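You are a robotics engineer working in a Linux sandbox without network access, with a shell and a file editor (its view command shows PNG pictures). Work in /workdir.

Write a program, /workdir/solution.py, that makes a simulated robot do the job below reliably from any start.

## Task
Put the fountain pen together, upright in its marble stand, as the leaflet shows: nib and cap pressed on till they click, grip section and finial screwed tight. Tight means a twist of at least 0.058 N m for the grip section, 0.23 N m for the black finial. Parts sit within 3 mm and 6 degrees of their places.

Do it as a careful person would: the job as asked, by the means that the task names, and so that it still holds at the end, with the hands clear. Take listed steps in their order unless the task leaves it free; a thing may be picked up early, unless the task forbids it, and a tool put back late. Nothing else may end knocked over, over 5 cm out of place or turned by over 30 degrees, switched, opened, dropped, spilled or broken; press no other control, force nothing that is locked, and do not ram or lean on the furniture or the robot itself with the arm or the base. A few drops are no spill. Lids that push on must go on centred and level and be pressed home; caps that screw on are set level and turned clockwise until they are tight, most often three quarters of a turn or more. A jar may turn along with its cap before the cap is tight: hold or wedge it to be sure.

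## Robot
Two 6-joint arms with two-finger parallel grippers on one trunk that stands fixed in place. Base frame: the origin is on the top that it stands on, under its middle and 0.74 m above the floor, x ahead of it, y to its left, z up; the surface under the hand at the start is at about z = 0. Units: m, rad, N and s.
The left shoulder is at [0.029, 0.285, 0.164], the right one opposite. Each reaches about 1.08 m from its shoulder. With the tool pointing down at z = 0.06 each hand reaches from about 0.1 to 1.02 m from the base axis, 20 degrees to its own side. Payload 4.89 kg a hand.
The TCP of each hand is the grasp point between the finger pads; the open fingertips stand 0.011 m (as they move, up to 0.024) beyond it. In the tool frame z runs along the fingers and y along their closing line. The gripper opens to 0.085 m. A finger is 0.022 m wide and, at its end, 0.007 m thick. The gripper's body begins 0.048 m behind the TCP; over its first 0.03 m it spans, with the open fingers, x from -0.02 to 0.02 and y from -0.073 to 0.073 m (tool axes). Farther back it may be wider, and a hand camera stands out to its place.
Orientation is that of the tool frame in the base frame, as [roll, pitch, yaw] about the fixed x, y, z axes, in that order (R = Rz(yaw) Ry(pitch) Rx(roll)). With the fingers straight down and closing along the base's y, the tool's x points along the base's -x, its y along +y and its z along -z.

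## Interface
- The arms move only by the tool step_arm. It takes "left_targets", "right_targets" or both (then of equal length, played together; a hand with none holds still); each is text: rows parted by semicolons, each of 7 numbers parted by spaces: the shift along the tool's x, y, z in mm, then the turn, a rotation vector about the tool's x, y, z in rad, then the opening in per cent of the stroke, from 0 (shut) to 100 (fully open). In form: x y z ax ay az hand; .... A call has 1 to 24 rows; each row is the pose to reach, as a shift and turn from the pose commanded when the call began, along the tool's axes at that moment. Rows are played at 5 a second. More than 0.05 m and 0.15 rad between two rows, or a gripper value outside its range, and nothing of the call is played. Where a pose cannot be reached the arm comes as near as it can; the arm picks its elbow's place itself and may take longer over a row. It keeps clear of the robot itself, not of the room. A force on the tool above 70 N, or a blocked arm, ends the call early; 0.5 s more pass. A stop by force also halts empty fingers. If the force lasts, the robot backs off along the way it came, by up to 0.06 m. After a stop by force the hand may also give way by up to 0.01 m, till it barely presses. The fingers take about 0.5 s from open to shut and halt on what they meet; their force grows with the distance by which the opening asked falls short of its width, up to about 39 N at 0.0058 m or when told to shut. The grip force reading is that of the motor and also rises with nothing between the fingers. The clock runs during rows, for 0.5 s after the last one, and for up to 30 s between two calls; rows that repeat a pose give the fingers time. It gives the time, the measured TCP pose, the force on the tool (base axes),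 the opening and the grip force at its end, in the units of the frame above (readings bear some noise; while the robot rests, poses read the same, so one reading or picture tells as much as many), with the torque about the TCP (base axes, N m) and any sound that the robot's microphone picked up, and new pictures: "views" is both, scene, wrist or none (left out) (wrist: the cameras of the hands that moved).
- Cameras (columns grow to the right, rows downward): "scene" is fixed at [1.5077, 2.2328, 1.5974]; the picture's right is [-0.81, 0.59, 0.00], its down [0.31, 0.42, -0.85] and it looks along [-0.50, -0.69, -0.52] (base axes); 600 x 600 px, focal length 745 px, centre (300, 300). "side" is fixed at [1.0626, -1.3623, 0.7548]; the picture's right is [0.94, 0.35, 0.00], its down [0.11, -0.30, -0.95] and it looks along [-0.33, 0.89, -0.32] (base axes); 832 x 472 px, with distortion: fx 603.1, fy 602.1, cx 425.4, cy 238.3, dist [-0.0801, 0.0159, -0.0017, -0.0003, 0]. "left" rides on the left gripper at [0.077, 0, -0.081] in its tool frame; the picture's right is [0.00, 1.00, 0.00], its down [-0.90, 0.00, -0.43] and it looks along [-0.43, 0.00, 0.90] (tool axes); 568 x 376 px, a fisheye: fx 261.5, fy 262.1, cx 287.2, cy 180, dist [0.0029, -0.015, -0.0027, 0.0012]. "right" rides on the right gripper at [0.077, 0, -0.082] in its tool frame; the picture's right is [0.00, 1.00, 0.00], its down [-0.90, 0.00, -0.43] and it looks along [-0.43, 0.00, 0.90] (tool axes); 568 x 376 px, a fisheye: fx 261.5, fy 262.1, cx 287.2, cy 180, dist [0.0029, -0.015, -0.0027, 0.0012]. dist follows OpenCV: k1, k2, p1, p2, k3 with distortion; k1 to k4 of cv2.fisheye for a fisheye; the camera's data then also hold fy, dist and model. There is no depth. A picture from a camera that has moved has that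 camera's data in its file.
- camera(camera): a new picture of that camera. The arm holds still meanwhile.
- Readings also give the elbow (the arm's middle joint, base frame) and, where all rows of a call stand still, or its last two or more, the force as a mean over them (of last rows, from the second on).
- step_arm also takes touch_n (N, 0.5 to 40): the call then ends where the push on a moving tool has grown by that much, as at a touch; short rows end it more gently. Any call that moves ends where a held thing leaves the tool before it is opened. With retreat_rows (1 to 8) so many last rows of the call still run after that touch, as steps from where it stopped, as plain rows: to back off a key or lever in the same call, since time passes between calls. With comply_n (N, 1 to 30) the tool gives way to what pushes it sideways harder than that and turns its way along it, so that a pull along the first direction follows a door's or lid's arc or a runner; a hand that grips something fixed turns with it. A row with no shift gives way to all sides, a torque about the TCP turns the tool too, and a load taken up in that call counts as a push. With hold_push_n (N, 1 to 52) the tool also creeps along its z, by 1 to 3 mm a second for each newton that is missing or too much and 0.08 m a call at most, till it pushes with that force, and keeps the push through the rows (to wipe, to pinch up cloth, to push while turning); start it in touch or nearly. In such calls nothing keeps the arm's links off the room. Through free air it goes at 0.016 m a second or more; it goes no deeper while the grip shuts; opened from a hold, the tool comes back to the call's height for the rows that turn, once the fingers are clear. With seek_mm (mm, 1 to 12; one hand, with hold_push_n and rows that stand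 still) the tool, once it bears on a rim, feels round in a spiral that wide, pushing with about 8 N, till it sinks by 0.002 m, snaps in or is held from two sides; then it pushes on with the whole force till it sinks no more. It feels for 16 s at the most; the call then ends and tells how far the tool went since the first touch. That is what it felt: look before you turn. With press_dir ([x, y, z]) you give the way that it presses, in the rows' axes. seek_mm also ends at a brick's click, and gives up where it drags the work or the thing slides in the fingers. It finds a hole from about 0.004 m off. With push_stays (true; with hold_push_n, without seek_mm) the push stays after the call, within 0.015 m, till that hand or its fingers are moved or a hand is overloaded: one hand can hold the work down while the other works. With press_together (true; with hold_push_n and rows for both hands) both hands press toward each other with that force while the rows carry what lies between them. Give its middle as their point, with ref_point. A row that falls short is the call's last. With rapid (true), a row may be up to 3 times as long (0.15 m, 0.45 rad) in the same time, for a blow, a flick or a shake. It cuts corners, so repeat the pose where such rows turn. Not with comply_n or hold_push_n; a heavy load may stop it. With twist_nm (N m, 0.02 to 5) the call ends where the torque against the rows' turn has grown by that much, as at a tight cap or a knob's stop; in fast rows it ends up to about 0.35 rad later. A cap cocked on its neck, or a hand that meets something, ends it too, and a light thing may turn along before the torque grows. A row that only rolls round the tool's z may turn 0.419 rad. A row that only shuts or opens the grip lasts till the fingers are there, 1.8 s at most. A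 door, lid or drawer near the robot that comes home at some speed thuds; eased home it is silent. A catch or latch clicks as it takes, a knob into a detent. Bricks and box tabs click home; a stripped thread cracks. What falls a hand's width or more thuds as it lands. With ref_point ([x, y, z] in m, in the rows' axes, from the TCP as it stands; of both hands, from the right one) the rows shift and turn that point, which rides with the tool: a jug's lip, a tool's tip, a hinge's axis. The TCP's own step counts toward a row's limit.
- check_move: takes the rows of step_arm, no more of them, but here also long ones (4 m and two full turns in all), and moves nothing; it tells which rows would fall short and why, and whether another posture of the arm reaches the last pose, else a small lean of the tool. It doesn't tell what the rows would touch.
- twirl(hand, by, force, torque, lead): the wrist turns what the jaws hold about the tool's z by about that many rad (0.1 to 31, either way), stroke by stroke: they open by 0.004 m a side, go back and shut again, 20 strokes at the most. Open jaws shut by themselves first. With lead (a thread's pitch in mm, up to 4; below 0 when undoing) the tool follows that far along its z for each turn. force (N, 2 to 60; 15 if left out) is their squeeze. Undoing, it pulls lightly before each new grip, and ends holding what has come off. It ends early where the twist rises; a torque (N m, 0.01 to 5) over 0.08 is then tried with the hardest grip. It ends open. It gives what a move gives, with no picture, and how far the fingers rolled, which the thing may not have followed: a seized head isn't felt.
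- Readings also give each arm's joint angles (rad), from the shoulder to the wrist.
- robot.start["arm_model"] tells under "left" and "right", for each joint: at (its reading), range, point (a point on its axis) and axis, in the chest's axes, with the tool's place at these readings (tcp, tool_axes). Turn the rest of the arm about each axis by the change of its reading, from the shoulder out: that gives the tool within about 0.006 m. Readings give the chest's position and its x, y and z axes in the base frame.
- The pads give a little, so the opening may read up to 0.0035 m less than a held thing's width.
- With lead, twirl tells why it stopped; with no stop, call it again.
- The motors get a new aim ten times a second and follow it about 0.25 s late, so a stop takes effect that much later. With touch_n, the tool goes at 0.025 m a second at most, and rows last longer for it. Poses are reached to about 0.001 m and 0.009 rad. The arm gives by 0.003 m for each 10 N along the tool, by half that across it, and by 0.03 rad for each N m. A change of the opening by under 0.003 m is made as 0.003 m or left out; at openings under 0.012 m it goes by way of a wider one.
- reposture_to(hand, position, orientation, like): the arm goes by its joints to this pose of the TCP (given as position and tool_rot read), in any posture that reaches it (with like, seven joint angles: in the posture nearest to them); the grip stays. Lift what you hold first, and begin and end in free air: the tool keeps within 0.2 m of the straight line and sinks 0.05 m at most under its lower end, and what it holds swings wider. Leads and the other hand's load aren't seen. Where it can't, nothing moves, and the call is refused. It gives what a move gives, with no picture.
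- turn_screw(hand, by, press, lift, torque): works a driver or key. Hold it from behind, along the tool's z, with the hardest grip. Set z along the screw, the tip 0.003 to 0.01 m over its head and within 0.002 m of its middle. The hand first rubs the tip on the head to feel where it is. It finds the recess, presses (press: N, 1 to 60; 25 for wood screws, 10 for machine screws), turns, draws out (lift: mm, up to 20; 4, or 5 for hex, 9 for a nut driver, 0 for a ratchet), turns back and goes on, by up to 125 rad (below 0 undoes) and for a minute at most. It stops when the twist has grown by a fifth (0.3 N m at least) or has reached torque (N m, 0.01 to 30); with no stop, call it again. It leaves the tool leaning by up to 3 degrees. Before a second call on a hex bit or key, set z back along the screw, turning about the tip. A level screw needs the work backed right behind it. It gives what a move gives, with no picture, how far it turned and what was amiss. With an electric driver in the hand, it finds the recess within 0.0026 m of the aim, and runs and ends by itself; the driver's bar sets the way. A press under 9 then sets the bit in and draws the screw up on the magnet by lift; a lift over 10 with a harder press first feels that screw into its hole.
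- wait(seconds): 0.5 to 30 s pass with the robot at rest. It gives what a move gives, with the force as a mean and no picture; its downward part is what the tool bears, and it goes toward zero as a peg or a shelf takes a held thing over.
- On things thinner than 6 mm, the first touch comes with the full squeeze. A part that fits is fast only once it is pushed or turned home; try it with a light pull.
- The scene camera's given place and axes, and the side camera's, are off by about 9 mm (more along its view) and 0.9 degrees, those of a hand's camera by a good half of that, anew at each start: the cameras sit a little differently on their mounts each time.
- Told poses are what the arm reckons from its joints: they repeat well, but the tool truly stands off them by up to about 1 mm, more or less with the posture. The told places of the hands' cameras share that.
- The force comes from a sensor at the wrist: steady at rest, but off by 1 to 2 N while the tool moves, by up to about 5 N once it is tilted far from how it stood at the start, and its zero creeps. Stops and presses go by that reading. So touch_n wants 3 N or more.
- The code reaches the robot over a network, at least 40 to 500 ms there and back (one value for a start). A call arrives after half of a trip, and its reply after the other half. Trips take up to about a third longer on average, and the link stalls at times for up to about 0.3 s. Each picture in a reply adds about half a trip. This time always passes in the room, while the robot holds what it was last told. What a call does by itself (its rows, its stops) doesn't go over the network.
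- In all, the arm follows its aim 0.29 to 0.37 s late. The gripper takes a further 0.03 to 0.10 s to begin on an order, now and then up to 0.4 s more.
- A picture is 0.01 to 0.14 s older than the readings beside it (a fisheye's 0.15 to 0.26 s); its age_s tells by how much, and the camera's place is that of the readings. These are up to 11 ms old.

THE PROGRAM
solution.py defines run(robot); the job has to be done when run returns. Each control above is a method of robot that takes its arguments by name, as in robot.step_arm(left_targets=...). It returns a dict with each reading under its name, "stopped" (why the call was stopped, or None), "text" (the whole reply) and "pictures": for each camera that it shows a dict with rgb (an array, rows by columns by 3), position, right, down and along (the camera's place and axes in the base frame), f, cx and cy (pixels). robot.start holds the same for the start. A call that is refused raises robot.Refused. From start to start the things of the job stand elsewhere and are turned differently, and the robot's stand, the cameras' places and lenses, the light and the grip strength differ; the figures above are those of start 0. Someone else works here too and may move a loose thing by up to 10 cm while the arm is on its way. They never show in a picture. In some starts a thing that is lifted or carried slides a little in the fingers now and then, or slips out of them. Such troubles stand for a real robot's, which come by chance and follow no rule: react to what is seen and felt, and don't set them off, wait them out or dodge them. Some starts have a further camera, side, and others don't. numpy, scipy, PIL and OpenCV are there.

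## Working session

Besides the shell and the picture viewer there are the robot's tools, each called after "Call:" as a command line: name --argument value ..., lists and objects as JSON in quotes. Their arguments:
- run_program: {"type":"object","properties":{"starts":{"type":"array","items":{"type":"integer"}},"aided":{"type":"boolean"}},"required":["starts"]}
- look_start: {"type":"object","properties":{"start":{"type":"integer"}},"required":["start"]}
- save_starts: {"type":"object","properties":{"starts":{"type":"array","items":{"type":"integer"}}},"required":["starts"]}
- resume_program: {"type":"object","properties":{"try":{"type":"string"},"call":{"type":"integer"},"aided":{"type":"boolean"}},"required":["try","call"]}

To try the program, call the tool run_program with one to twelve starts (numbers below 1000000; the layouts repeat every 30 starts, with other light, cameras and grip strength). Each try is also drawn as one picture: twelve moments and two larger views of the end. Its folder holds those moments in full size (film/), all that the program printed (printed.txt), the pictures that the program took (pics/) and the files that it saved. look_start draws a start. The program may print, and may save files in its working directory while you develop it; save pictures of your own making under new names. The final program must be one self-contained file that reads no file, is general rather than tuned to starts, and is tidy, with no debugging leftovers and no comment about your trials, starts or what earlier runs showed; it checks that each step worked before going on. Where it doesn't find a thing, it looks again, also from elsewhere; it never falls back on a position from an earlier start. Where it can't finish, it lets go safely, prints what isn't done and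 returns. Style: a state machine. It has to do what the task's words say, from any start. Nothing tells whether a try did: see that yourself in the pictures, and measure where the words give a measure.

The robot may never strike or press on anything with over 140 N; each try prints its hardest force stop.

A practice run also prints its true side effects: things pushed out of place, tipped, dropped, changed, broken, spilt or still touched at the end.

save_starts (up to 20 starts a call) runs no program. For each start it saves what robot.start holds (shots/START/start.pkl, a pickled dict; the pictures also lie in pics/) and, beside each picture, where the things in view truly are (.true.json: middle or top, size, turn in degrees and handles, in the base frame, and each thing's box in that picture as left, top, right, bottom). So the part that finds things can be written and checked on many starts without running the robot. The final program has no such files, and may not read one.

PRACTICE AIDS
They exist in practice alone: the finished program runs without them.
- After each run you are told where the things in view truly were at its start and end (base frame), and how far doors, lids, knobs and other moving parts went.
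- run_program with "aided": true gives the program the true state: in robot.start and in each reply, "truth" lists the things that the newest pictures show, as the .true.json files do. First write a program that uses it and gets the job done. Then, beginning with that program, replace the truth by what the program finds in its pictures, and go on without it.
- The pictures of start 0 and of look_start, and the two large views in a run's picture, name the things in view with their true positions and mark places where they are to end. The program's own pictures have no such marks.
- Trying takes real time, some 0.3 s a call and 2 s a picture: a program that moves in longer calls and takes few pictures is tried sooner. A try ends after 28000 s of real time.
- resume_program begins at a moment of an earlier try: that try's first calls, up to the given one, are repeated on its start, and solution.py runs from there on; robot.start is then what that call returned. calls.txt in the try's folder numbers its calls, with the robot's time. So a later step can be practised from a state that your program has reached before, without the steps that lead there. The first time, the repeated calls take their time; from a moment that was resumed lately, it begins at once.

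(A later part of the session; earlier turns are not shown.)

```bash
cd /workdir && cat src/s00_head.py src/s10_shape.py src/s20_things.py
```

```text
import dataclasses
import functools
import itertools

import cv2
import numpy as np
from scipy.spatial.transform import Rotation

MM = 0.001
EX, EY, EZ = np.eye(3)
HANDS = ("left", "right")
OTHER = {"left": "right", "right": "left"}


# ---------------------------------------------------------------------------
# Poses, as 4 x 4 matrices
# ---------------------------------------------------------------------------

def unit(v):
    return v / np.linalg.norm(v, axis=-1, keepdims=True)


def rot(vector):
    return cv2.Rodrigues(np.array(vector, float))[0]


def rotvec(R):
    return Rotation.from_matrix(R[:3, :3]).as_rotvec()


def pose(p=(0, 0, 0), R=None):
    T = np.eye(4)
    T[:3, 3] = p
    if R is not None:
        T[:3, :3] = R
    return T


def turn(axis, degrees):
    return pose(R=rot(np.asarray(axis) * np.radians(degrees)))


def nudge(six):
    """The pose of a shift and a rotation vector."""
    return pose(six[:3], rot(six[3:]))


def inv(T):
    return pose(-T[:3, :3].T @ T[:3, 3], T[:3, :3].T)


def apply(T, points):
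    return np.asarray(points) @ T[:3, :3].T + T[:3, 3]


def shifted(T, by):
    return pose(by) @ T


def axes(z, x):
    """Axes with the given z, and with x as near as can be to the given one."""
    z = unit(np.asarray(z, float))
    y = unit(np.cross(z, x))
    return np.column_stack([np.cross(y, z), y, z])


def heading(degrees):
    return np.array([np.cos(np.radians(degrees)), np.sin(np.radians(degrees)), 0.0])


def angle(a, b):
    return np.degrees(np.arctan2(np.linalg.norm(np.cross(a, b)), a @ b))


def aimed(azimuth, lean, spin=0.0):
    """Tool leaning from straight down toward an azimuth; at spin 0 its camera trails."""
    down = pose(R=np.diag([-1.0, 1.0, -1.0]))
    return turn(EZ, azimuth) @ turn(EY, -lean) @ down @ turn(EZ, spin)


def grid(*ranges):
    """All combinations of some values, one to a row."""
    return np.stack(np.meshgrid(*ranges, indexing="ij"), -1).reshape(-1, len(ranges))


def about(point, six):
    """A shift, and a turn about a point."""
    return pose(point) @ nudge(six) @ pose(-np.asarray(point))


def blend(A, B, t):
    """The pose a share t of the way from A to B."""
    return pose(A[:3, 3] + t * (B[:3, 3] - A[:3, 3]), A[:3, :3] @ rot(t * rotvec(inv(A) @ B)))


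# ---------------------------------------------------------------------------
# Shapes: turned profiles and boxes, each face with its material
# ---------------------------------------------------------------------------

VOID, MAT, GOLD, TEAL, BLACK, WOOD, BLUE, WHITE, PAD, DIM = range(10)
# Colours relative to the mat's.  Nothing is assumed about VOID; DIM faces give no edges.
COLOURS = np.array([[1, 1, 1], [1, 1, 1], [1.4, 1.0, 0.2], [0.15, 0.85, 0.7], [0.2, 0.18, 0.18],
                    [1.5, 1.05, 0.62], [0.2, 0.2, 0.7], [1.7, 1.5, 1.3], [0.2, 0.17, 0.15], [1, 1, 1]])
BOX_EDGES = [(axis, np.roll([0, a, b], axis)) for axis in range(3) for a in (-1, 1) for b in (-1, 1)]


class Shape:
    """profile: (radius, height, material up to the next point) about z.
    boxes: (x0, x1, y0, y1, z0, z1, material).  All in millimetres.
    extras: further (shape, pose) pairs; these poses may also squash."""

    def __init__(self, profile=(), boxes=(), extras=()):
        profile = np.array(profile, float).reshape(-1, 3)
        boxes = np.array(boxes, float).reshape(-1, 7)
        self.rz = profile[:, :2] * MM
        self.ring_material = profile[:-1, 2].astype(int)
        self.low = np.minimum(boxes[:, 0:6:2], boxes[:, 1:6:2]) * MM
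        self.high = np.maximum(boxes[:, 0:6:2], boxes[:, 1:6:2]) * MM
        self.box_material = boxes[:, 6].astype(int)
        self.extras = [(shape, T, np.linalg.inv(T)) for shape, T in extras]
        r, z = self.rz.T
        corners = np.vstack([np.c_[r, r, z], np.c_[-r, -r, z], self.low, self.high]
                            + [apply(T, shape.bounds) for shape, T in extras])
        self.bounds = np.array([corners.min(0), corners.max(0)])
        self.middle = self.bounds.mean(0)
        self.reach = np.linalg.norm(self.bounds[1] - self.middle)

    def drums(self):
        """(middle height, radius, half height) of drums that cover what is turned."""
        drums = [((z0 + z1) / 2, max(r0, r1), (z1 - z0) / 2) for (r0, z0), (r1, z1) in zip(self.rz, self.rz[1:]) if z1 > z0]
        return drums + [drum for shape, _, _ in self.extras for drum in shape.drums()]

    def boxes(self):
        return list(zip((self.low + self.high) / 2, (self.high - self.low) / 2))

    def balls(self):
        """Bare points on the shape, for when it is carried."""
        points = [(r * np.cos(phi), r * np.sin(phi), z + end * half) for z, r, half in self.drums()
                  for end in (-1, 1) for phi in np.arange(6) * np.pi / 3]
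        points += [middle + half * [1, side, end] for middle, half in self.boxes() for side in (-1, 1) for end in (-1, 0)]
        return np.c_[points, np.zeros(len(points))]

    def cast(self, eye, rays):
        """Distance to the first face that each ray meets, and that face's material."""
        hits, materials = [], []
        if len(self.rz):
            r0, z0 = self.rz[:-1].T
            dr, dz = np.diff(self.rz, axis=0).T
            k = dz * r0 + dr * (eye[2] - z0)
            up = rays[:, 2:]
            a = dz ** 2 * (rays[:, :2] ** 2).sum(1, keepdims=True) - dr ** 2 * up ** 2
            b = dz ** 2 * (rays[:, :2] @ eye[:2])[:, None] - dr * up * k
            c = dz ** 2 * (eye[:2] @ eye[:2]) - k ** 2
            root = np.sqrt(np.maximum(b * b - a * c, 0))
            length = np.hypot(dr, dz)
            for sign in (-1, 1):
                t = (sign * root - b) / np.where(np.abs(a) < 1e-20, 1e-20, a)
                r = np.hypot(eye[0] + t * rays[:, :1], eye[1] + t * rays[:, 1:2]) - r0
                z = eye[2] + t * up - z0
                share = (r * dr + z * dz) / length ** 2
                on = (t > 0) & (share >= 0) & (share <= 1) & (np.abs(r * dz - z * dr) < 1e-6 * length)
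                hits.append(np.where(on, t, np.inf))
                materials.append(self.ring_material)
        if len(self.low):
            step = np.where(np.abs(rays) < 1e-12, 1e-12, rays)[:, None]
            t0, t1 = (self.low - eye) / step, (self.high - eye) / step
            enter, leave = np.minimum(t0, t1).max(2), np.maximum(t0, t1).min(2)
            hits.append(np.where((enter < leave) & (enter > 0), enter, np.inf))
            materials.append(self.box_material)
        hits = np.hstack(hits)
        depth, material = hits.min(1), np.concatenate(materials)[hits.argmin(1)]
        for shape, _, into in self.extras:
            t, m = shape.cast(apply(into, eye), rays @ into[:3, :3].T)
            depth, material = np.minimum(t, depth), np.where(t < depth, m, material)
        return depth, material

    def outline(self, eye, gap):
        """Points about a gap apart on all rims, flanks and box edges, with their tangents."""
        points, tangents = [np.zeros((0, 3))], [np.zeros((0, 3))]

        def line(a, b):
            length = np.linalg.norm(b - a)
            n = min(int(length / gap + 0.5), 30)
            points.append(a + np.outer((np.arange(n) + 0.5) / max(n, 1), b - a))
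            tangents.append(np.tile((b - a) / length, (n, 1)))

        for r, z in self.rz[self.rz[:, 0] > 0]:
            phi = np.linspace(0, 2 * np.pi, int(np.clip(2 * np.pi * r / gap, 8, 72)), endpoint=False)
            points.append(np.c_[r * np.cos(phi), r * np.sin(phi), np.full(len(phi), z)])
            tangents.append(np.c_[-np.sin(phi), np.cos(phi), 0 * phi])
        for (r0, z0), (r1, z1) in zip(self.rz[:-1], self.rz[1:]):
            if z1 <= z0:
                continue
            cosine = (r0 + (r1 - r0) / (z1 - z0) * (eye[2] - z0)) / (np.hypot(*eye[:2]) + 1e-9)
            for sign in (-1, 1) if abs(cosine) < 1 else ():
                side = heading(np.degrees(np.arctan2(eye[1], eye[0]) + sign * np.arccos(cosine)))
                line(r0 * side + z0 * EZ, r1 * side + z1 * EZ)
        for low, high, material in zip(self.low, self.high, self.box_material):
            for axis, signs in BOX_EDGES if material != DIM else ():
                start = np.where(signs > 0, high, low)
                line(start, np.where(np.arange(3) == axis, high, start))
        for shape, T, into in self.extras:
            more, directions = shape.outline(apply(into, eye), gap)
            points.append(apply(T, more))
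            tangents.append(directions @ T[:3, :3].T)
        return np.vstack(points), np.vstack(tangents)


def trace(bodies, eye, rays):
    """Depth, material and index of the (shape, pose) body that each ray meets first."""
    depth = np.full(len(rays), np.inf)
    material = np.full(len(rays), VOID)
    owner = np.full(len(rays), -1)
    for index, (shape, T) in enumerate(bodies):
        to_middle = apply(T, shape.middle) - eye
        near = np.flatnonzero(to_middle @ to_middle - (rays @ to_middle) ** 2 < shape.reach ** 2)
        if len(near):
            t, m = shape.cast(apply(inv(T), eye), rays[near] @ T[:3, :3])
            closer = t < depth[near]
            near = near[closer]
            depth[near], material[near], owner[near] = t[closer], m[closer], index
    return depth, material, owner


# ---------------------------------------------------------------------------
# The things.  Parts have z along the pen, from their lower end.  The board's
# frame lies on the mat under the stand's socket, with x toward its front.
# ---------------------------------------------------------------------------

def turned(*steps, bore=0.0, floor=0.0):
    """A profile from (radius, top, material) steps; a bore goes down to a floor, or through."""
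    profile, z = [(bore if floor == 0 else 0, 0, steps[0][2])], 0
    for r, top, material in steps:
        profile += [(r, z, material), (r, top, material)]
        z = top
    profile.append((bore, z, material))
    if bore:
        profile += [(bore, floor, material), (0, floor, material)] if floor else [(bore, 0, material)]
    return [point for point, following in zip(profile, profile[1:] + [()]) if point[:2] != following[:2]]


def peg(x, y, *steps):
    return Shape(turned(*[(r, top, WOOD) for r, top in steps])), pose([x * MM, y * MM, 0])


def squashed(profile, scale, offset, shear=0.0):
    """A turned profile, flattened along x and set off the axis."""
    T = pose([offset * MM, 0, 0])
    T[0, 0], T[0, 2] = scale, shear
    return Shape(profile), T


MAT_TOP = 0.009
SHEET = Shape(boxes=[(-170, 190, -380, 380, -9, 0, MAT)])
MARBLE = Shape(boxes=[(-39.5, 39.5, -49.45, 49.45, 0, 22, WHITE)])
SOCKET = Shape([(11.9, 22, GOLD), (11.9, 51.8, GOLD), (8.4, 51.8, GOLD), (8.4, 26, GOLD), (0, 26, GOLD)])
PEGS = [peg(90, -120, (16, 25)), peg(90, -200, (11.6, 26)), peg(-10, -120, (8.5, 12), (5.5, 18)),
        peg(-10, -200, (11, 3), (3.5, 9)), peg(-10, 120, (6.9, 45), (2, 50)), peg(-10, 200, (6.9, 7), (2.5, 14)),
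        peg(90, 120, (11, 3), (4.8, 15)), peg(90, 200, (13, 3), (6.7, 23))]
FIXTURES = PEGS + [(SOCKET, pose()), (MARBLE, pose())]
# What the arms keep clear of besides: the top, the mat, the leaflet and the counter (pose, half sizes, margin).
SURROUNDINGS = [(pose([0, 0, -0.05 - MAT_TOP]), (0.8, 1.2, 0.05), 0.0), (pose([0.01, 0, -0.05]), (0.18, 0.38, 0.05), 0.0),
                (pose([-0.168, 0, -MAT_TOP]) @ turn(EY, -30) @ pose([0, 0, 0.153]), (0.002, 0.21, 0.153), 0.002),
                (pose([-0.4, 0.93, 0.1]), (0.6, 0.3, 0.11), 0.015)]


@dataclasses.dataclass(eq=False)
class Part:
    """A part of the pen.  Lengths are given in millimetres; heights on the pen count from the mat."""

    name: str
    shape: Shape
    width: float            # between the jaws
    zone: tuple             # the stretch of its length that the pads may bear on
    lows: tuple             # how far down on it the pads may reach
    leans: tuple            # angles between its axis and a tool that is to put it on
    entry: float            # the height of its foot where it first may touch the pen
    seat: float             # the height of its foot in its place
    rests: list             # the ways in which it can lie about
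    holder: tuple = None    # where it stands at first, if it has such a place
    front: bool = False     # whether its x has to face the front
    joint: str = "loose"

    def __post_init__(self):
        self.width, self.entry, self.seat = self.width * MM, self.entry * MM, self.seat * MM
        self.zone, self.lows = np.array(self.zone) * MM, np.array(self.lows) * MM
        self.holder = None if self.holder is None else pose(np.array(self.holder) * MM)
        self.length = self.shape.bounds[1, 2]


def lying(radius, roll=0.0, rise=0.0):
    return pose([0, 0, radius * MM * np.cos(np.radians(rise))]) @ turn(EY, 90 - rise) @ turn(EZ, roll)


def inverted(length):
    return pose([0, 0, length * MM]) @ turn(EY, 180)


BARREL = Part(
    "barrel", Shape([(0, 0, TEAL), (7.3, 0, TEAL), (7.7, 1, TEAL), (7.7, 65.6, TEAL), (6.05, 65.6, GOLD),
                     (6.05, 77, GOLD), (5, 79, GOLD), (4.4, 79, GOLD), (4.4, 12, GOLD), (0, 12, GOLD)]),
    width=15.6, zone=(30, 65), lows=(44, 36), leans=(0, 45, 60, 75), entry=52, seat=26,
    rests=[lying(7.8), pose()], holder=(90, -120, 4))
CARTRIDGE = Part(
    "ink cartridge", Shape([(0, 0, BLUE), (3.45, 0, BLUE), (3.45, 65.3, WHITE), (2.4, 68, WHITE), (2.4, 73, WHITE),
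                            (0, 73, WHITE)]),
    width=7, zone=(30, 65), lows=(55, 48), leans=(0, 60, 75, 90), entry=105, seat=38,
    rests=[lying(3.5)], holder=(90, -200, 4))
BAND = Part(
    "gold band", Shape(turned((9.55, 6, GOLD), bore=6.8)),
    width=19.4, zone=(0, 6), lows=(1.5,), leans=(0, 75, 90), entry=111, seat=92,
    rests=[pose(), lying(9.7)], holder=(-10, -120, 12))
GRIP = Part(
    "grip section", Shape([(0, 0, BLACK), (7.45, 0, BLACK), (7.4, 8, BLACK), (6.95, 15, BLACK), (6.5, 22, BLACK),
                           (7.4, 26.7, BLACK), (7.1, 28, BLACK), (0, 28, BLACK)]),
    width=14.8, zone=(0, 12), lows=(4, -6, -10), leans=(0, 45, 60, 75, 90), entry=111, seat=98,
    rests=[lying(7.4), pose(), inverted(28)], joint="screw")
NIB = Part(
    "gold nib", Shape([(0, 0, BLACK), (2.2, 0, BLACK), (2.8, 1, BLACK), (2.8, 9, BLACK), (4.9, 9, BLACK),
                       (4.9, 17.8, BLACK), (0, 17.8, BLACK)],
                      extras=[squashed([(3.55, 17.8, GOLD), (4.3, 26.7, GOLD), (2, 33, GOLD), (0.3, 39, GOLD),
                                        (0, 39, GOLD)], 0.58, 2.8, -0.06),
                              squashed([(2.8, 17.8, BLACK), (1.2, 32, BLACK), (0, 32, BLACK)], 0.8, -0.5)]),
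    width=9.8, zone=(9, 17.8), lows=(10, 8), leans=(0, 80, 90), entry=126, seat=117,
    rests=[lying(4.8, roll) for roll in (0, 90, 180, 270)], front=True, joint="click")
CAP = Part(
    "cap", Shape([(0, 0, TEAL)] + turned((9.5, 64.5, TEAL), (2.9, 76, GOLD))[1:]),
    width=19, zone=(10, 64), lows=(40, 25), leans=(0, 45, 60, 75, 90), entry=128, seat=98,
    rests=[lying(9.5), pose()], joint="click")
CLIP = Part(
    "pocket clip", Shape(turned((9.6, 4.7, GOLD), bore=3.8),
                         boxes=[(9, 12.8, -2.4, 2.4, 1, 3.8, GOLD), (11.8, 12.9, -2.4, 2.4, -35, 1, GOLD),
                                (10.9, 13, -2.5, 2.5, -40, -35, GOLD)]),
    width=19.2, zone=(0, 4.7), lows=(0.5, -2), leans=(0, 80, 90), entry=174, seat=162.5,
    rests=[lying(9.6, 51), lying(9.6, -51), lying(9.6, 115, 17), lying(9.6, -115, 17), lying(9.6, 180, 27),
           inverted(4.7)], front=True)
FINIAL = Part(
    "black finial", Shape([(0, 0, BLACK), (8.9, 0, BLACK), (8.9, 10.5, BLACK), (7.8, 13.4, BLACK),
                           (5.4, 16.2, BLACK), (2.5, 17.7, BLACK), (0, 18, BLACK)]),
    width=17.8, zone=(0, 10.5), lows=(3, -2, -8), leans=(0, 45, 60, 75, 90), entry=174, seat=167.2,
    rests=[pose(), lying(8.9), inverted(18)], joint="screw")
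PARTS = [BARREL, CARTRIDGE, BAND, GRIP, NIB, CAP, CLIP, FINIAL]
```

```bash
cd /workdir && cat src/s30_view.py src/s40_arm.py src/s50_rig.py
```

```text
# ---------------------------------------------------------------------------
# Pictures of the hand cameras, and fitting shapes to their edges
# ---------------------------------------------------------------------------

def ramp(value, zero, one):
    return np.clip((value - zero) / (one - zero), 0, 1)


def likeness(image):
    """For each material, how much each pixel of a balanced picture looks like it."""
    r, g, b = cv2.GaussianBlur(image, (0, 0), 0.7).transpose(2, 0, 1) + 0.05
    light = (r + g + b) / 3
    maps = np.zeros((len(COLOURS), *light.shape), np.float32)
    maps[MAT] = ramp(np.abs(np.log(r / b)), 0.3, 0.15) * ramp(light, 0.45, 0.65) * ramp(light, 1.35, 1.15)
    maps[GOLD] = ramp(b / g, 0.62, 0.42) * ramp(r / g, 0.85, 1.0)
    maps[WOOD] = ramp(r / b, 1.3, 1.7)
    maps[TEAL] = ramp(r / g, 0.78, 0.55) * ramp(b / g, 1.3, 1.1)
    maps[BLACK] = ramp(np.maximum(np.maximum(r, g), b), 0.68, 0.42) * (1 - maps[TEAL])
    maps[BLUE] = ramp(b / g, 1.2, 1.5)
    maps[WHITE] = ramp(light, 1.15, 1.35) * ramp(b / r, 0.55, 0.7)
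    return maps


class View:
    """One picture, with its lens, the camera's pose and how the hands stood."""

    def __init__(self, picture, hand, tools, widths):
        self.hand, self.tools, self.widths = hand, tools, widths
        self.rgb = np.asarray(picture["rgb"], np.float32)
        self.focal = np.array([picture["f"], picture.get("fy", picture["f"])])
        self.centre = np.array([picture["cx"], picture["cy"]])
        self.dist = np.asarray(picture["dist"], float)
        self.T = pose(picture["position"], axes(picture["along"], picture["right"]))
        self.image = self.maps = self.broad = None
        self.size = np.array(self.rgb.shape[1::-1])

    def bend(self, theta):
        s = theta * theta
        k = self.dist
        return theta * (1 + s * (k[0] + s * (k[1] + s * (k[2] + s * k[3]))))

    def pixel(self, local):
        r = np.hypot(local[..., 0], local[..., 1]) + 1e-12
        return self.centre + self.focal * local[..., :2] * (self.bend(np.arctan2(r, local[..., 2])) / r)[..., None]

    def project(self, points):
        return self.pixel(apply(inv(self.T), points))

    def rays(self, pixels):
        xy = (pixels - self.centre) / self.focal
        r = np.hypot(xy[..., 0], xy[..., 1]) + 1e-12
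        table = np.linspace(0, 1.4, 400)
        theta = np.interp(r, self.bend(table), table)
        local = np.concatenate([xy * (np.sin(theta) / r)[..., None], np.cos(theta)[..., None]], -1)
        return local @ self.T[:3, :3].T

    def shows(self, pixels, border=4):
        """Which pixels lie inside the picture and its image circle."""
        inside = ((pixels > border) & (pixels < self.size - 1 - border)).all(-1)
        return inside & (np.linalg.norm(pixels - self.centre, axis=-1) < 0.49 * self.size[0] - border)

    def balance(self, points, grey=None):
        """Scale the colours so that the mat, on which most of some points lie, reads (1, 1, 1).

        grey is the mat's colour in this camera's last picture; the new one is given back."""
        pixels = self.project(points)
        column, row = pixels[self.shows(pixels)].astype(int).T
        rgb = cv2.blur(self.rgb, (3, 3))[row, column] + 1
        rgb = rgb[rgb[:, 1] > 45]
        chroma = np.log(rgb / rgb[:, 1:2])
        if grey is None:
            blueness = chroma[:, 2] - chroma[:, 0]
            like = blueness > np.percentile(blueness, 85) - 0.1 if len(rgb) else blueness > 0
        else:
            like = np.abs(chroma - np.log(grey / grey[1])).max(1) < 0.07
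        if like.sum() > 40:
            grey = np.exp(np.median(chroma[like], axis=0)) * np.percentile(rgb[like, 1], 60)
        self.develop(np.full(3, 128.0) if grey is None else grey)
        return grey

    def develop(self, grey):
        self.image = (self.rgb / grey).astype(np.float32)
        self.maps = likeness(self.image)
        reach = 0.02 * self.focal[0] / max(self.T[2, 3], 0.1) / 4
        self.broad = np.array([cv2.GaussianBlur(cv2.resize(m, tuple(self.size // 4 + 1), interpolation=cv2.INTER_AREA),
                                                (0, 0), reach) for m in self.maps])

    def hands(self):
        return [(hand_shape(self.widths[hand]), self.tools[hand]) for hand in HANDS]

    def open_pixels(self, bodies):
        """Which pixels are inside the picture and show none of some bodies."""
        coarse = np.dstack(np.meshgrid(np.arange(1.5, self.size[0], 4), np.arange(1.5, self.size[1], 4)))
        owner = trace(bodies, self.T[:3, 3], self.rays(coarse).reshape(-1, 3))[2].reshape(coarse.shape[:2])
        free = ((owner < 0) & self.shows(coarse)).astype(np.uint8)
        return cv2.erode(cv2.resize(free, tuple(self.size), interpolation=cv2.INTER_NEAREST), np.ones((3, 3))) > 0

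    def sample(self, pixels):
        pixels = pixels.astype(np.float32)
        return cv2.remap(self.image, pixels[..., 0], pixels[..., 1], cv2.INTER_LINEAR,
                         borderMode=cv2.BORDER_REPLICATE)


def expected_edges(view, bodies, count):
    """The edges that the first so many bodies should show among all of them."""
    eye = view.T[:3, 3]
    owner, local, world, tangent = [], [], [], []
    for index, (shape, T) in enumerate(bodies[:count]):
        gap = 2.5 * max(np.linalg.norm(apply(T, shape.middle) - eye), 0.04) / view.focal[0]
        points, tangents = shape.outline(apply(inv(T), eye), gap)
        owner.append(np.full(len(points), index))
        local.append(points)
        world.append(apply(T, points))
        tangent.append(tangents @ T[:3, :3].T)
    owner, local, world, tangent = (np.concatenate(a) for a in (owner, local, world, tangent))
    pixels = view.project(world)
    along = view.project(world + 1e-5 * tangent) - pixels
    normal = along[:, ::-1] * [1, -1] / (np.linalg.norm(along, axis=1, keepdims=True) + 1e-12)
    keep = view.shows(pixels)
    owner, local, world, pixels, normal = (a[keep] for a in (owner, local, world, pixels, normal))
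    probes = pixels + np.array([-1.6, -0.08, 0.08, 1.6])[:, None, None] * normal
    depth, material, _ = (a.reshape(4, -1) for a in trace(bodies, eye, view.rays(probes).reshape(-1, 3)))
    in_front = np.abs(np.minimum(depth[1], depth[2]) - np.linalg.norm(world - eye, axis=1)) < 2.5 * MM
    contrast = np.abs(COLOURS[material[1]] - COLOURS[material[2]]).max(1) > 0.3
    contrast |= (material[1:3] == VOID).any(0) & (material[1] != material[2])
    keep = in_front & contrast & (material != DIM).all(0) & (material[0] == material[1]) & (material[2] == material[3])
    flip = depth[1] > depth[2]
    normal = np.where(flip[:, None], -normal, normal)
    inner, outer = np.where(flip, material[[2, 1]], material[[1, 2]])
    return tuple(a[keep] for a in (owner, local, pixels, normal, inner, outer))


def seek_edges(view, pixels, normal, inner, outer, span):
    """How far along its normal each edge is really found, and how clearly (0: not at all)."""
    offsets = np.arange(-span - 2, span + 2.01, 0.5)
    across = pixels[:, None] + offsets[:, None] * normal[:, None]
    beside = 0.7 * (normal[:, ::-1] * [1, -1])[:, None]
    colours = (view.sample(across) + view.sample(across + beside) + view.sample(across - beside)) / 3
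    a = COLOURS[inner]
    b = np.where((outer == VOID)[:, None], colours[:, -4:].mean(1), COLOURS[outer])
    spread = 0.03 * np.eye(3) + 0.1 * (a[:, :, None] * a[:, None] + b[:, :, None] * b[:, None])
    weights = np.linalg.solve(spread, (a - b)[..., None])[..., 0]
    contrast = (weights * (a - b)).sum(1)
    level = ((colours - b[:, None]) * weights[:, None]).sum(2) / (contrast[:, None] + 1e-6)
    fall = (level[:, :-4] + level[:, 1:-3] - level[:, 3:-1] - level[:, 4:]) / 2
    offsets = offsets[2:-2]
    before, here, after = fall[:, :-2], fall[:, 1:-1], fall[:, 2:]
    merit = np.where((here >= before) & (here > after), here, 0) * np.exp(-0.5 * (offsets[1:-1] / (span + 1)) ** 2)
    rows, best = np.arange(len(pixels)), merit.argmax(1)
    before, here, after = before[rows, best], here[rows, best], after[rows, best]
    found = offsets[1:-1][best] + 0.25 * (before - after) / np.minimum(before - 2 * here + after, -1e-6)
    clear = (merit[rows, best] > 0.08) & (contrast > 1.0) & view.shows(pixels + found[:, None] * normal, 2)
    return np.where(clear, found, 0), np.where(clear, np.minimum(here / 0.3, 1), 0)


class Fit:
    """Fits parameters so that the edges of a model lie on those in some pictures.

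    model(x) gives for each view the camera's pose, the bodies to fit and those that are only
    in the way or behind.  x starts at zero; sigma is how far each entry is likely to be off.
    """

    def __init__(self, views, model, sigma, spans=(6, 4, 2.5, 2, 2)):
        self.views, self.model = views, model
        sigma = np.asarray(sigma, float)
        self.x = np.zeros(len(sigma))
        for span in spans:
            self.match(span)
            base = self.residuals(self.x)
            J = np.column_stack([(self.residuals(self.x + 1e-3 * s * e) - base) / 1e-3
                                 for s, e in zip(sigma, np.eye(len(sigma)))])
            step, error = np.zeros(len(sigma)), base
            for scale in np.geomspace(span, 0.2 * span, 6):
                w = self.weight / (1 + (error / scale) ** 2) ** 2
                H = J.T @ (w[:, None] * J) + np.eye(len(sigma))
                step = -np.linalg.solve(H, J.T @ (w * base) + self.x / sigma)
                error = base + J @ step
            self.x = self.x + step * sigma
        self.error = error
        self.spread = np.sqrt(np.diag(np.linalg.inv(H))) * sigma
        self.agrees = np.exp(-(error / 0.9) ** 2) * (self.weight > 0)

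    def match(self, span):
        self.edges, weight = [], []
        for view, (camera, fitted, rest) in zip(self.views, self.model(self.x)):
            kept, view.T = view.T, camera
            owner, local, pixels, normal, inner, outer = expected_edges(view, fitted + rest, len(fitted))
            found = clear = np.zeros(0)
            if len(owner):
                found, clear = seek_edges(view, pixels, normal, inner, outer, span)
            view.T = kept
            self.edges.append((owner, local, pixels + found[:, None] * normal, normal))
            weight.append(clear * np.where(outer == VOID, 0.5, 1.0))
        self.weight = np.concatenate(weight)
        self.owner = np.concatenate([edges[0] for edges in self.edges])
        self.seen_by = np.concatenate([np.full(len(e[0]), i) for i, e in enumerate(self.edges)])

    def residuals(self, x):
        out = []
        for view, (camera, fitted, _), (owner, local, target, normal) in zip(self.views, self.model(x), self.edges):
            T = (inv(camera) @ np.array([T for _, T in fitted]))[owner]
            pixels = view.pixel((T[:, :3, :3] @ local[..., None])[..., 0] + T[:, :3, 3])
            out.append(((pixels - target) * normal).sum(1))
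        return np.concatenate(out)

    def support(self, body=None, view=None):
        """The share of the expected edges that were found in place, and their number."""
        chosen = np.ones(len(self.owner), bool)
        if body is not None:
            chosen &= self.owner == body
        if view is not None:
            chosen &= self.seen_by == view
        found = self.agrees[chosen].sum()
        return found / max(chosen.sum(), 1), found


# ---------------------------------------------------------------------------
# The arms: joints, and room to move in
# ---------------------------------------------------------------------------

class Arm:
    """Joint model of an arm in its usual posture: elbow up, wrist not flipped."""

    UPPER, FORE, SHOULDER, SIDE, WRIST, TOOL = 0.425, 0.392, 0.138, 0.134, 0.1, 0.242

    def __init__(self, start, hand):
        model = start["arm_model"][hand]
        self.mirror = np.array([1.0, 1.0 if hand == "right" else -1.0, 1.0])
        self.base = (np.array(model["point"][0]) + start["chest position"]) * self.mirror
        self.low, self.high = np.delete(np.array(model["range"]), 2, axis=0).T + [[0.06], [-0.06]]
        self.low[2], self.low[4], self.high[4] = 0.3, 0.3, np.pi - 0.3

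    def forward(self, q):
        """The tool's pose, and the line through the middles of the links."""
        out, side = heading(np.degrees(q[0])), heading(np.degrees(q[0]) + 90)
        elbow = self.base + self.UPPER * (np.sin(q[1]) * out + np.cos(q[1]) * EZ)
        wrist = elbow + self.FORE * (np.sin(q[1] + q[2]) * out + np.cos(q[1] + q[2]) * EZ)
        dip = q[1] + q[2] - q[3]
        link = np.cos(dip) * out - np.sin(dip) * EZ
        centre = wrist + self.SIDE * side + self.WRIST * link
        z = np.cos(q[4]) * side - np.sin(q[4]) * (np.sin(dip) * out + np.cos(dip) * EZ)
        x = -np.cos(q[5]) * link - np.sin(q[5]) * np.cross(z, link)
        chain = np.array([self.base + self.SHOULDER * side, elbow + self.SHOULDER * side, elbow, wrist,
                          wrist + self.SIDE * side, wrist + self.SIDE * side - 0.02 * link, centre,
                          centre - 0.02 * z, centre + 0.13 * z])
        return pose((centre + self.TOOL * z) * self.mirror, axes(z * self.mirror, x * self.mirror)), chain * self.mirror

    def joints(self, T, strict=True):
        """Joint angles for a pose of the tool, or None; strictly, only inside their ranges."""
        x, z = T[:3, 0] * self.mirror, T[:3, 2] * self.mirror
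        centre = T[:3, 3] * self.mirror - self.TOOL * z - self.base
        radius = np.hypot(*centre[:2])
        if radius < self.SIDE + 0.05:
            return None
        pan = np.arctan2(centre[1], centre[0]) - np.arcsin(self.SIDE / radius)
        out, side = heading(np.degrees(pan)), heading(np.degrees(pan) + 90)
        dip = np.arctan2(-z @ out, -z[2])
        link = np.cos(dip) * out - np.sin(dip) * EZ
        wrist = centre - self.WRIST * link
        ahead, up = wrist @ out, wrist[2]
        cosine = (ahead ** 2 + up ** 2 - self.UPPER ** 2 - self.FORE ** 2) / (2 * self.UPPER * self.FORE)
        if abs(cosine) > 1:
            return None
        elbow = np.arccos(cosine)
        lift = np.arctan2(ahead, up) - np.arctan2(self.FORE * np.sin(elbow), self.UPPER + self.FORE * cosine)
        q = np.array([pan, lift, elbow, (lift + elbow - dip + 1.33) % (2 * np.pi) - 1.33,
                      np.arccos(np.clip(z @ side, -1, 1)), np.arctan2(-x @ np.cross(z, link), -x @ link)])
        return q if not strict or ((q > self.low) & (q < self.high)).all() else None


LINKS = [(0.054, 22), (0.064, 4), (0.046, 12), (0.048, 5), (0.048, 1), (0.046, 4), (0.046, 1), (0.046, 6)]
FOREARM = slice(28, 41)


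def link_balls(chain):
    """Balls (x, y, z, radius) that cover an arm down to its gripper."""
    return np.vstack([np.c_[a + np.outer(np.arange(n + 1) / n, b - a), np.full(n + 1, radius)]
                      for a, b, (radius, n) in zip(chain, chain[1:], LINKS)])


def finger_tip(width):
    """How far beyond the TCP the fingers end at an opening."""
    return -0.0327 + np.sqrt(0.05715 ** 2 - (width / 2 - 0.0064) ** 2)


def hand_balls(width):
    """Balls that cover a gripper at an opening, in the tool's frame; its pads are bare points."""
    w, tip = width / 2 / MM, finger_tip(width) / MM
    knuckle = np.array([w + 29, tip - 46])
    elbow = np.array([63 + 0.05 * w, -58 - 0.52 * w])
    finger = [(x, w + y, tip - z, 0) for x in (-11, -5.5, 0, 5.5, 11) for y in (0, 7.5) for z in (0, 5, 11, 18, 27, 37)]
    finger += [(x, w + 10, tip - z, 4.5) for x in (-4, 4) for z in (9, 16, 23, 30)]
    finger += [(x, w + y, tip - 45, 8) for x in (-12, 0, 12) for y in (10, 24)]
    finger += [(x, *(knuckle + t * (elbow - knuckle)), 8) for x in (-10, 10) for t in (0.25, 0.5, 0.75, 1)]
    finger += [(x, (w + 10) * (1 - t) + 14 * t, (tip - 45) * (1 - t) - 70 * t, 9) for x in (-12, 12) for t in (0.33, 0.66)]
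    finger += [(0, 22, -70, 24), (0, 45, -72, 16)]
    body = [(0, 0, -100, 40), (-48, 0, -92, 21), (-48, 0, -112, 21), (52, 0, -104, 10), (66, 0, -98, 10), (83, 0, -92, 22)]
    finger = np.array(finger)
    return np.vstack([finger, finger * [1, -1, 1, 1], body]) * MM


@functools.lru_cache(maxsize=64)
def hand_shape(width):
    """A gripper as the cameras see it: only the inner faces of its pads give edges."""
    w, tip = width / 2 / MM + 0.08, finger_tip(width) / MM
    finger = [(-10.3, 10.3, w, w + 1.3, tip - 37.5, tip, PAD), (-10.31, 10.31, w + 1.3, w + 7.5, tip - 37.5, tip + 0.01, DIM),
              (-9, 9, w + 6, w + 17, tip - 42, tip - 2, DIM), (-22, 22, w - 1, w + 39, tip - 55, tip - 39, DIM),
              (-20, 20, 0, 75, -90, tip - 50, DIM)]
    mirrored = [(x0, x1, -y0, -y1, *rest) for x0, x1, y0, y1, *rest in finger]
    return Shape(boxes=finger + mirrored + [(-42, 42, -42, 42, -290, -50, DIM), (-70, 100, -20, 20, -125, -95, DIM)])


def placed(T, balls):
    return np.c_[apply(T, balls[:, :3]), balls[:, 3]]


class Solids:
    """Boxes (pose, half sizes) and drums (pose, radius, half height), each with a margin to keep."""

    def __init__(self, boxes=(), drums=()):
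        items = [(T, half, margin) for T, half, margin in boxes]
        items += [(T, (r, r, half), margin) for T, r, half, margin in drums]
        frames = np.array([inv(T) for T, _, _ in items])
        self.R, self.p = frames[:, :3, :3].transpose(0, 2, 1), frames[:, None, :3, 3]
        self.half = np.array([half for _, half, _ in items])[:, None]
        self.margin = np.array([margin for _, _, margin in items])[:, None]
        self.boxes = len(boxes)

    def room(self, balls):
        """The least distance of any ball from any solid, less the solid's margin."""
        d = np.abs(balls[:, :3] @ self.R + self.p)
        d[self.boxes:, :, 0] = np.hypot(d[self.boxes:, :, 0], d[self.boxes:, :, 1])
        d[self.boxes:, :, 1] = -1.0
        d -= self.half
        outside = np.maximum(d, 0)
        distance = np.sqrt(np.einsum("ijk,ijk->ij", outside, outside)) + np.minimum(d.max(2), 0)
        return (distance - self.margin - balls[:, 3]).min()


def room_between(a, b):
    """The least distance between two sets of balls."""
    square = (a[:, :3] ** 2).sum(1)[:, None] + (b[:, :3] ** 2).sum(1) - 2 * a[:, :3] @ b[:, :3].T
    return (np.sqrt(np.maximum(square, 0)) - a[:, 3:] - b[:, 3]).min()


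# ---------------------------------------------------------------------------
# The robot: readings, rows and pictures
# ---------------------------------------------------------------------------

STROKE = 0.085
MOUNT = pose([0.077, 0, -0.081], axes([-0.4307, 0, 0.9025], EY))


class Trouble(Exception):
    """A step did not work."""


class Rig:
    def __init__(self, robot):
        self.robot = robot
        self.read = dict(robot.start)
        self.arms = {hand: Arm(robot.start, hand) for hand in HANDS}
        self.offset = {hand: np.zeros(3) for hand in HANDS}
        self.mount = {hand: MOUNT for hand in HANDS}
        self.grey = {hand: None for hand in HANDS}
        self.opening = {hand: min(self.width(hand), STROKE) for hand in HANDS}

    def call(self, name, **arguments):
        try:
            reply = getattr(self.robot, name)(**arguments)
        except self.robot.Refused as refusal:
            raise Trouble(f"{name} was refused: {refusal}") from None
        self.read.update(reply)
        return reply

    def tool(self, hand):
        R = Rotation.from_euler("xyz", self.read[hand + "_tool_rot"]).as_matrix()
        return pose(self.offset[hand] + self.read[hand + "_position"], R)

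    def width(self, hand):
        return self.read[hand + "_grip_width"]

    def force(self, hand):
        return np.array(self.read[hand + "_contact_force"])

    def torque(self, hand):
        return np.array(self.read[hand + "_wrist_torque"])

    def rows(self, hand, steps, **options):
        """Play rows, each a pose in the tool's present frame."""
        share = 100 * np.clip(self.opening[hand] / STROKE, 0, 1)
        text = ";".join("%.2f %.2f %.2f %.4f %.4f %.4f %.1f" % (*T[:3, 3] / MM, *rotvec(T), share) for T in steps)
        return self.call("step_arm", **{hand + "_targets": text}, **options)

    def play(self, hand, poses, **options):
        """Follow poses, one to a row, until a call is stopped; gives the last reply."""
        for first in range(0, len(poses), 22):
            here = inv(self.tool(hand))
            reply = self.rows(hand, [here @ T for T in poses[first:first + 22]], **options)
            if reply["stopped"]:
                break
        return reply

    def slide(self, hand, goal, step=0.012, **options):
        """Go straight to a pose, by rows of a given length."""
        here = self.tool(hand)
        way = inv(here) @ goal
        count = int(max(np.linalg.norm(way[:3, 3]) / step, np.linalg.norm(rotvec(way)) / 0.1)) + 1
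        return self.play(hand, [blend(here, goal, (i + 1) / count) for i in range(count)], **options)

    def shift(self, hand, by, step=0.012, **options):
        """Move by a vector from the commanded pose, so that a settled aim is kept."""
        count = int(np.linalg.norm(by) / step) + 1
        for first in range(0, count, 24):
            way = self.tool(hand)[:3, :3].T @ by / count
            reply = self.rows(hand, [pose(way * (i + 1)) for i in range(min(24, count - first))], **options)
            if reply["stopped"]:
                break
        return reply

    def settle(self, hand, goal, point, within=0.00025, tries=7):
        """Bring a point of the tool over where a goal has it.  Small steps only take along with a
        larger one, so the tool bobs up and down meanwhile."""
        for attempt in range(tries):
            self.slide(hand, shifted(goal, 0.002 * (attempt % 2) * EZ))
            miss = apply(self.tool(hand), point) - apply(goal, point)
            if np.linalg.norm(miss[:2]) < within + 0.00004 * attempt:
                break
        return attempt, miss

    def jaws(self, hand, opening):
        self.opening[hand] = opening
        return self.rows(hand, [pose()] * 2)

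    def look(self, hand, mat_points):
        picture = self.call("camera", camera=hand)["pictures"][hand]
        view = View(picture, hand, {h: self.tool(h) for h in HANDS}, {h: self.width(h) for h in HANDS})
        view.T = view.tools[hand] @ self.mount[hand]
        self.grey[hand] = view.balance(mat_points, self.grey[hand])
        return view
```

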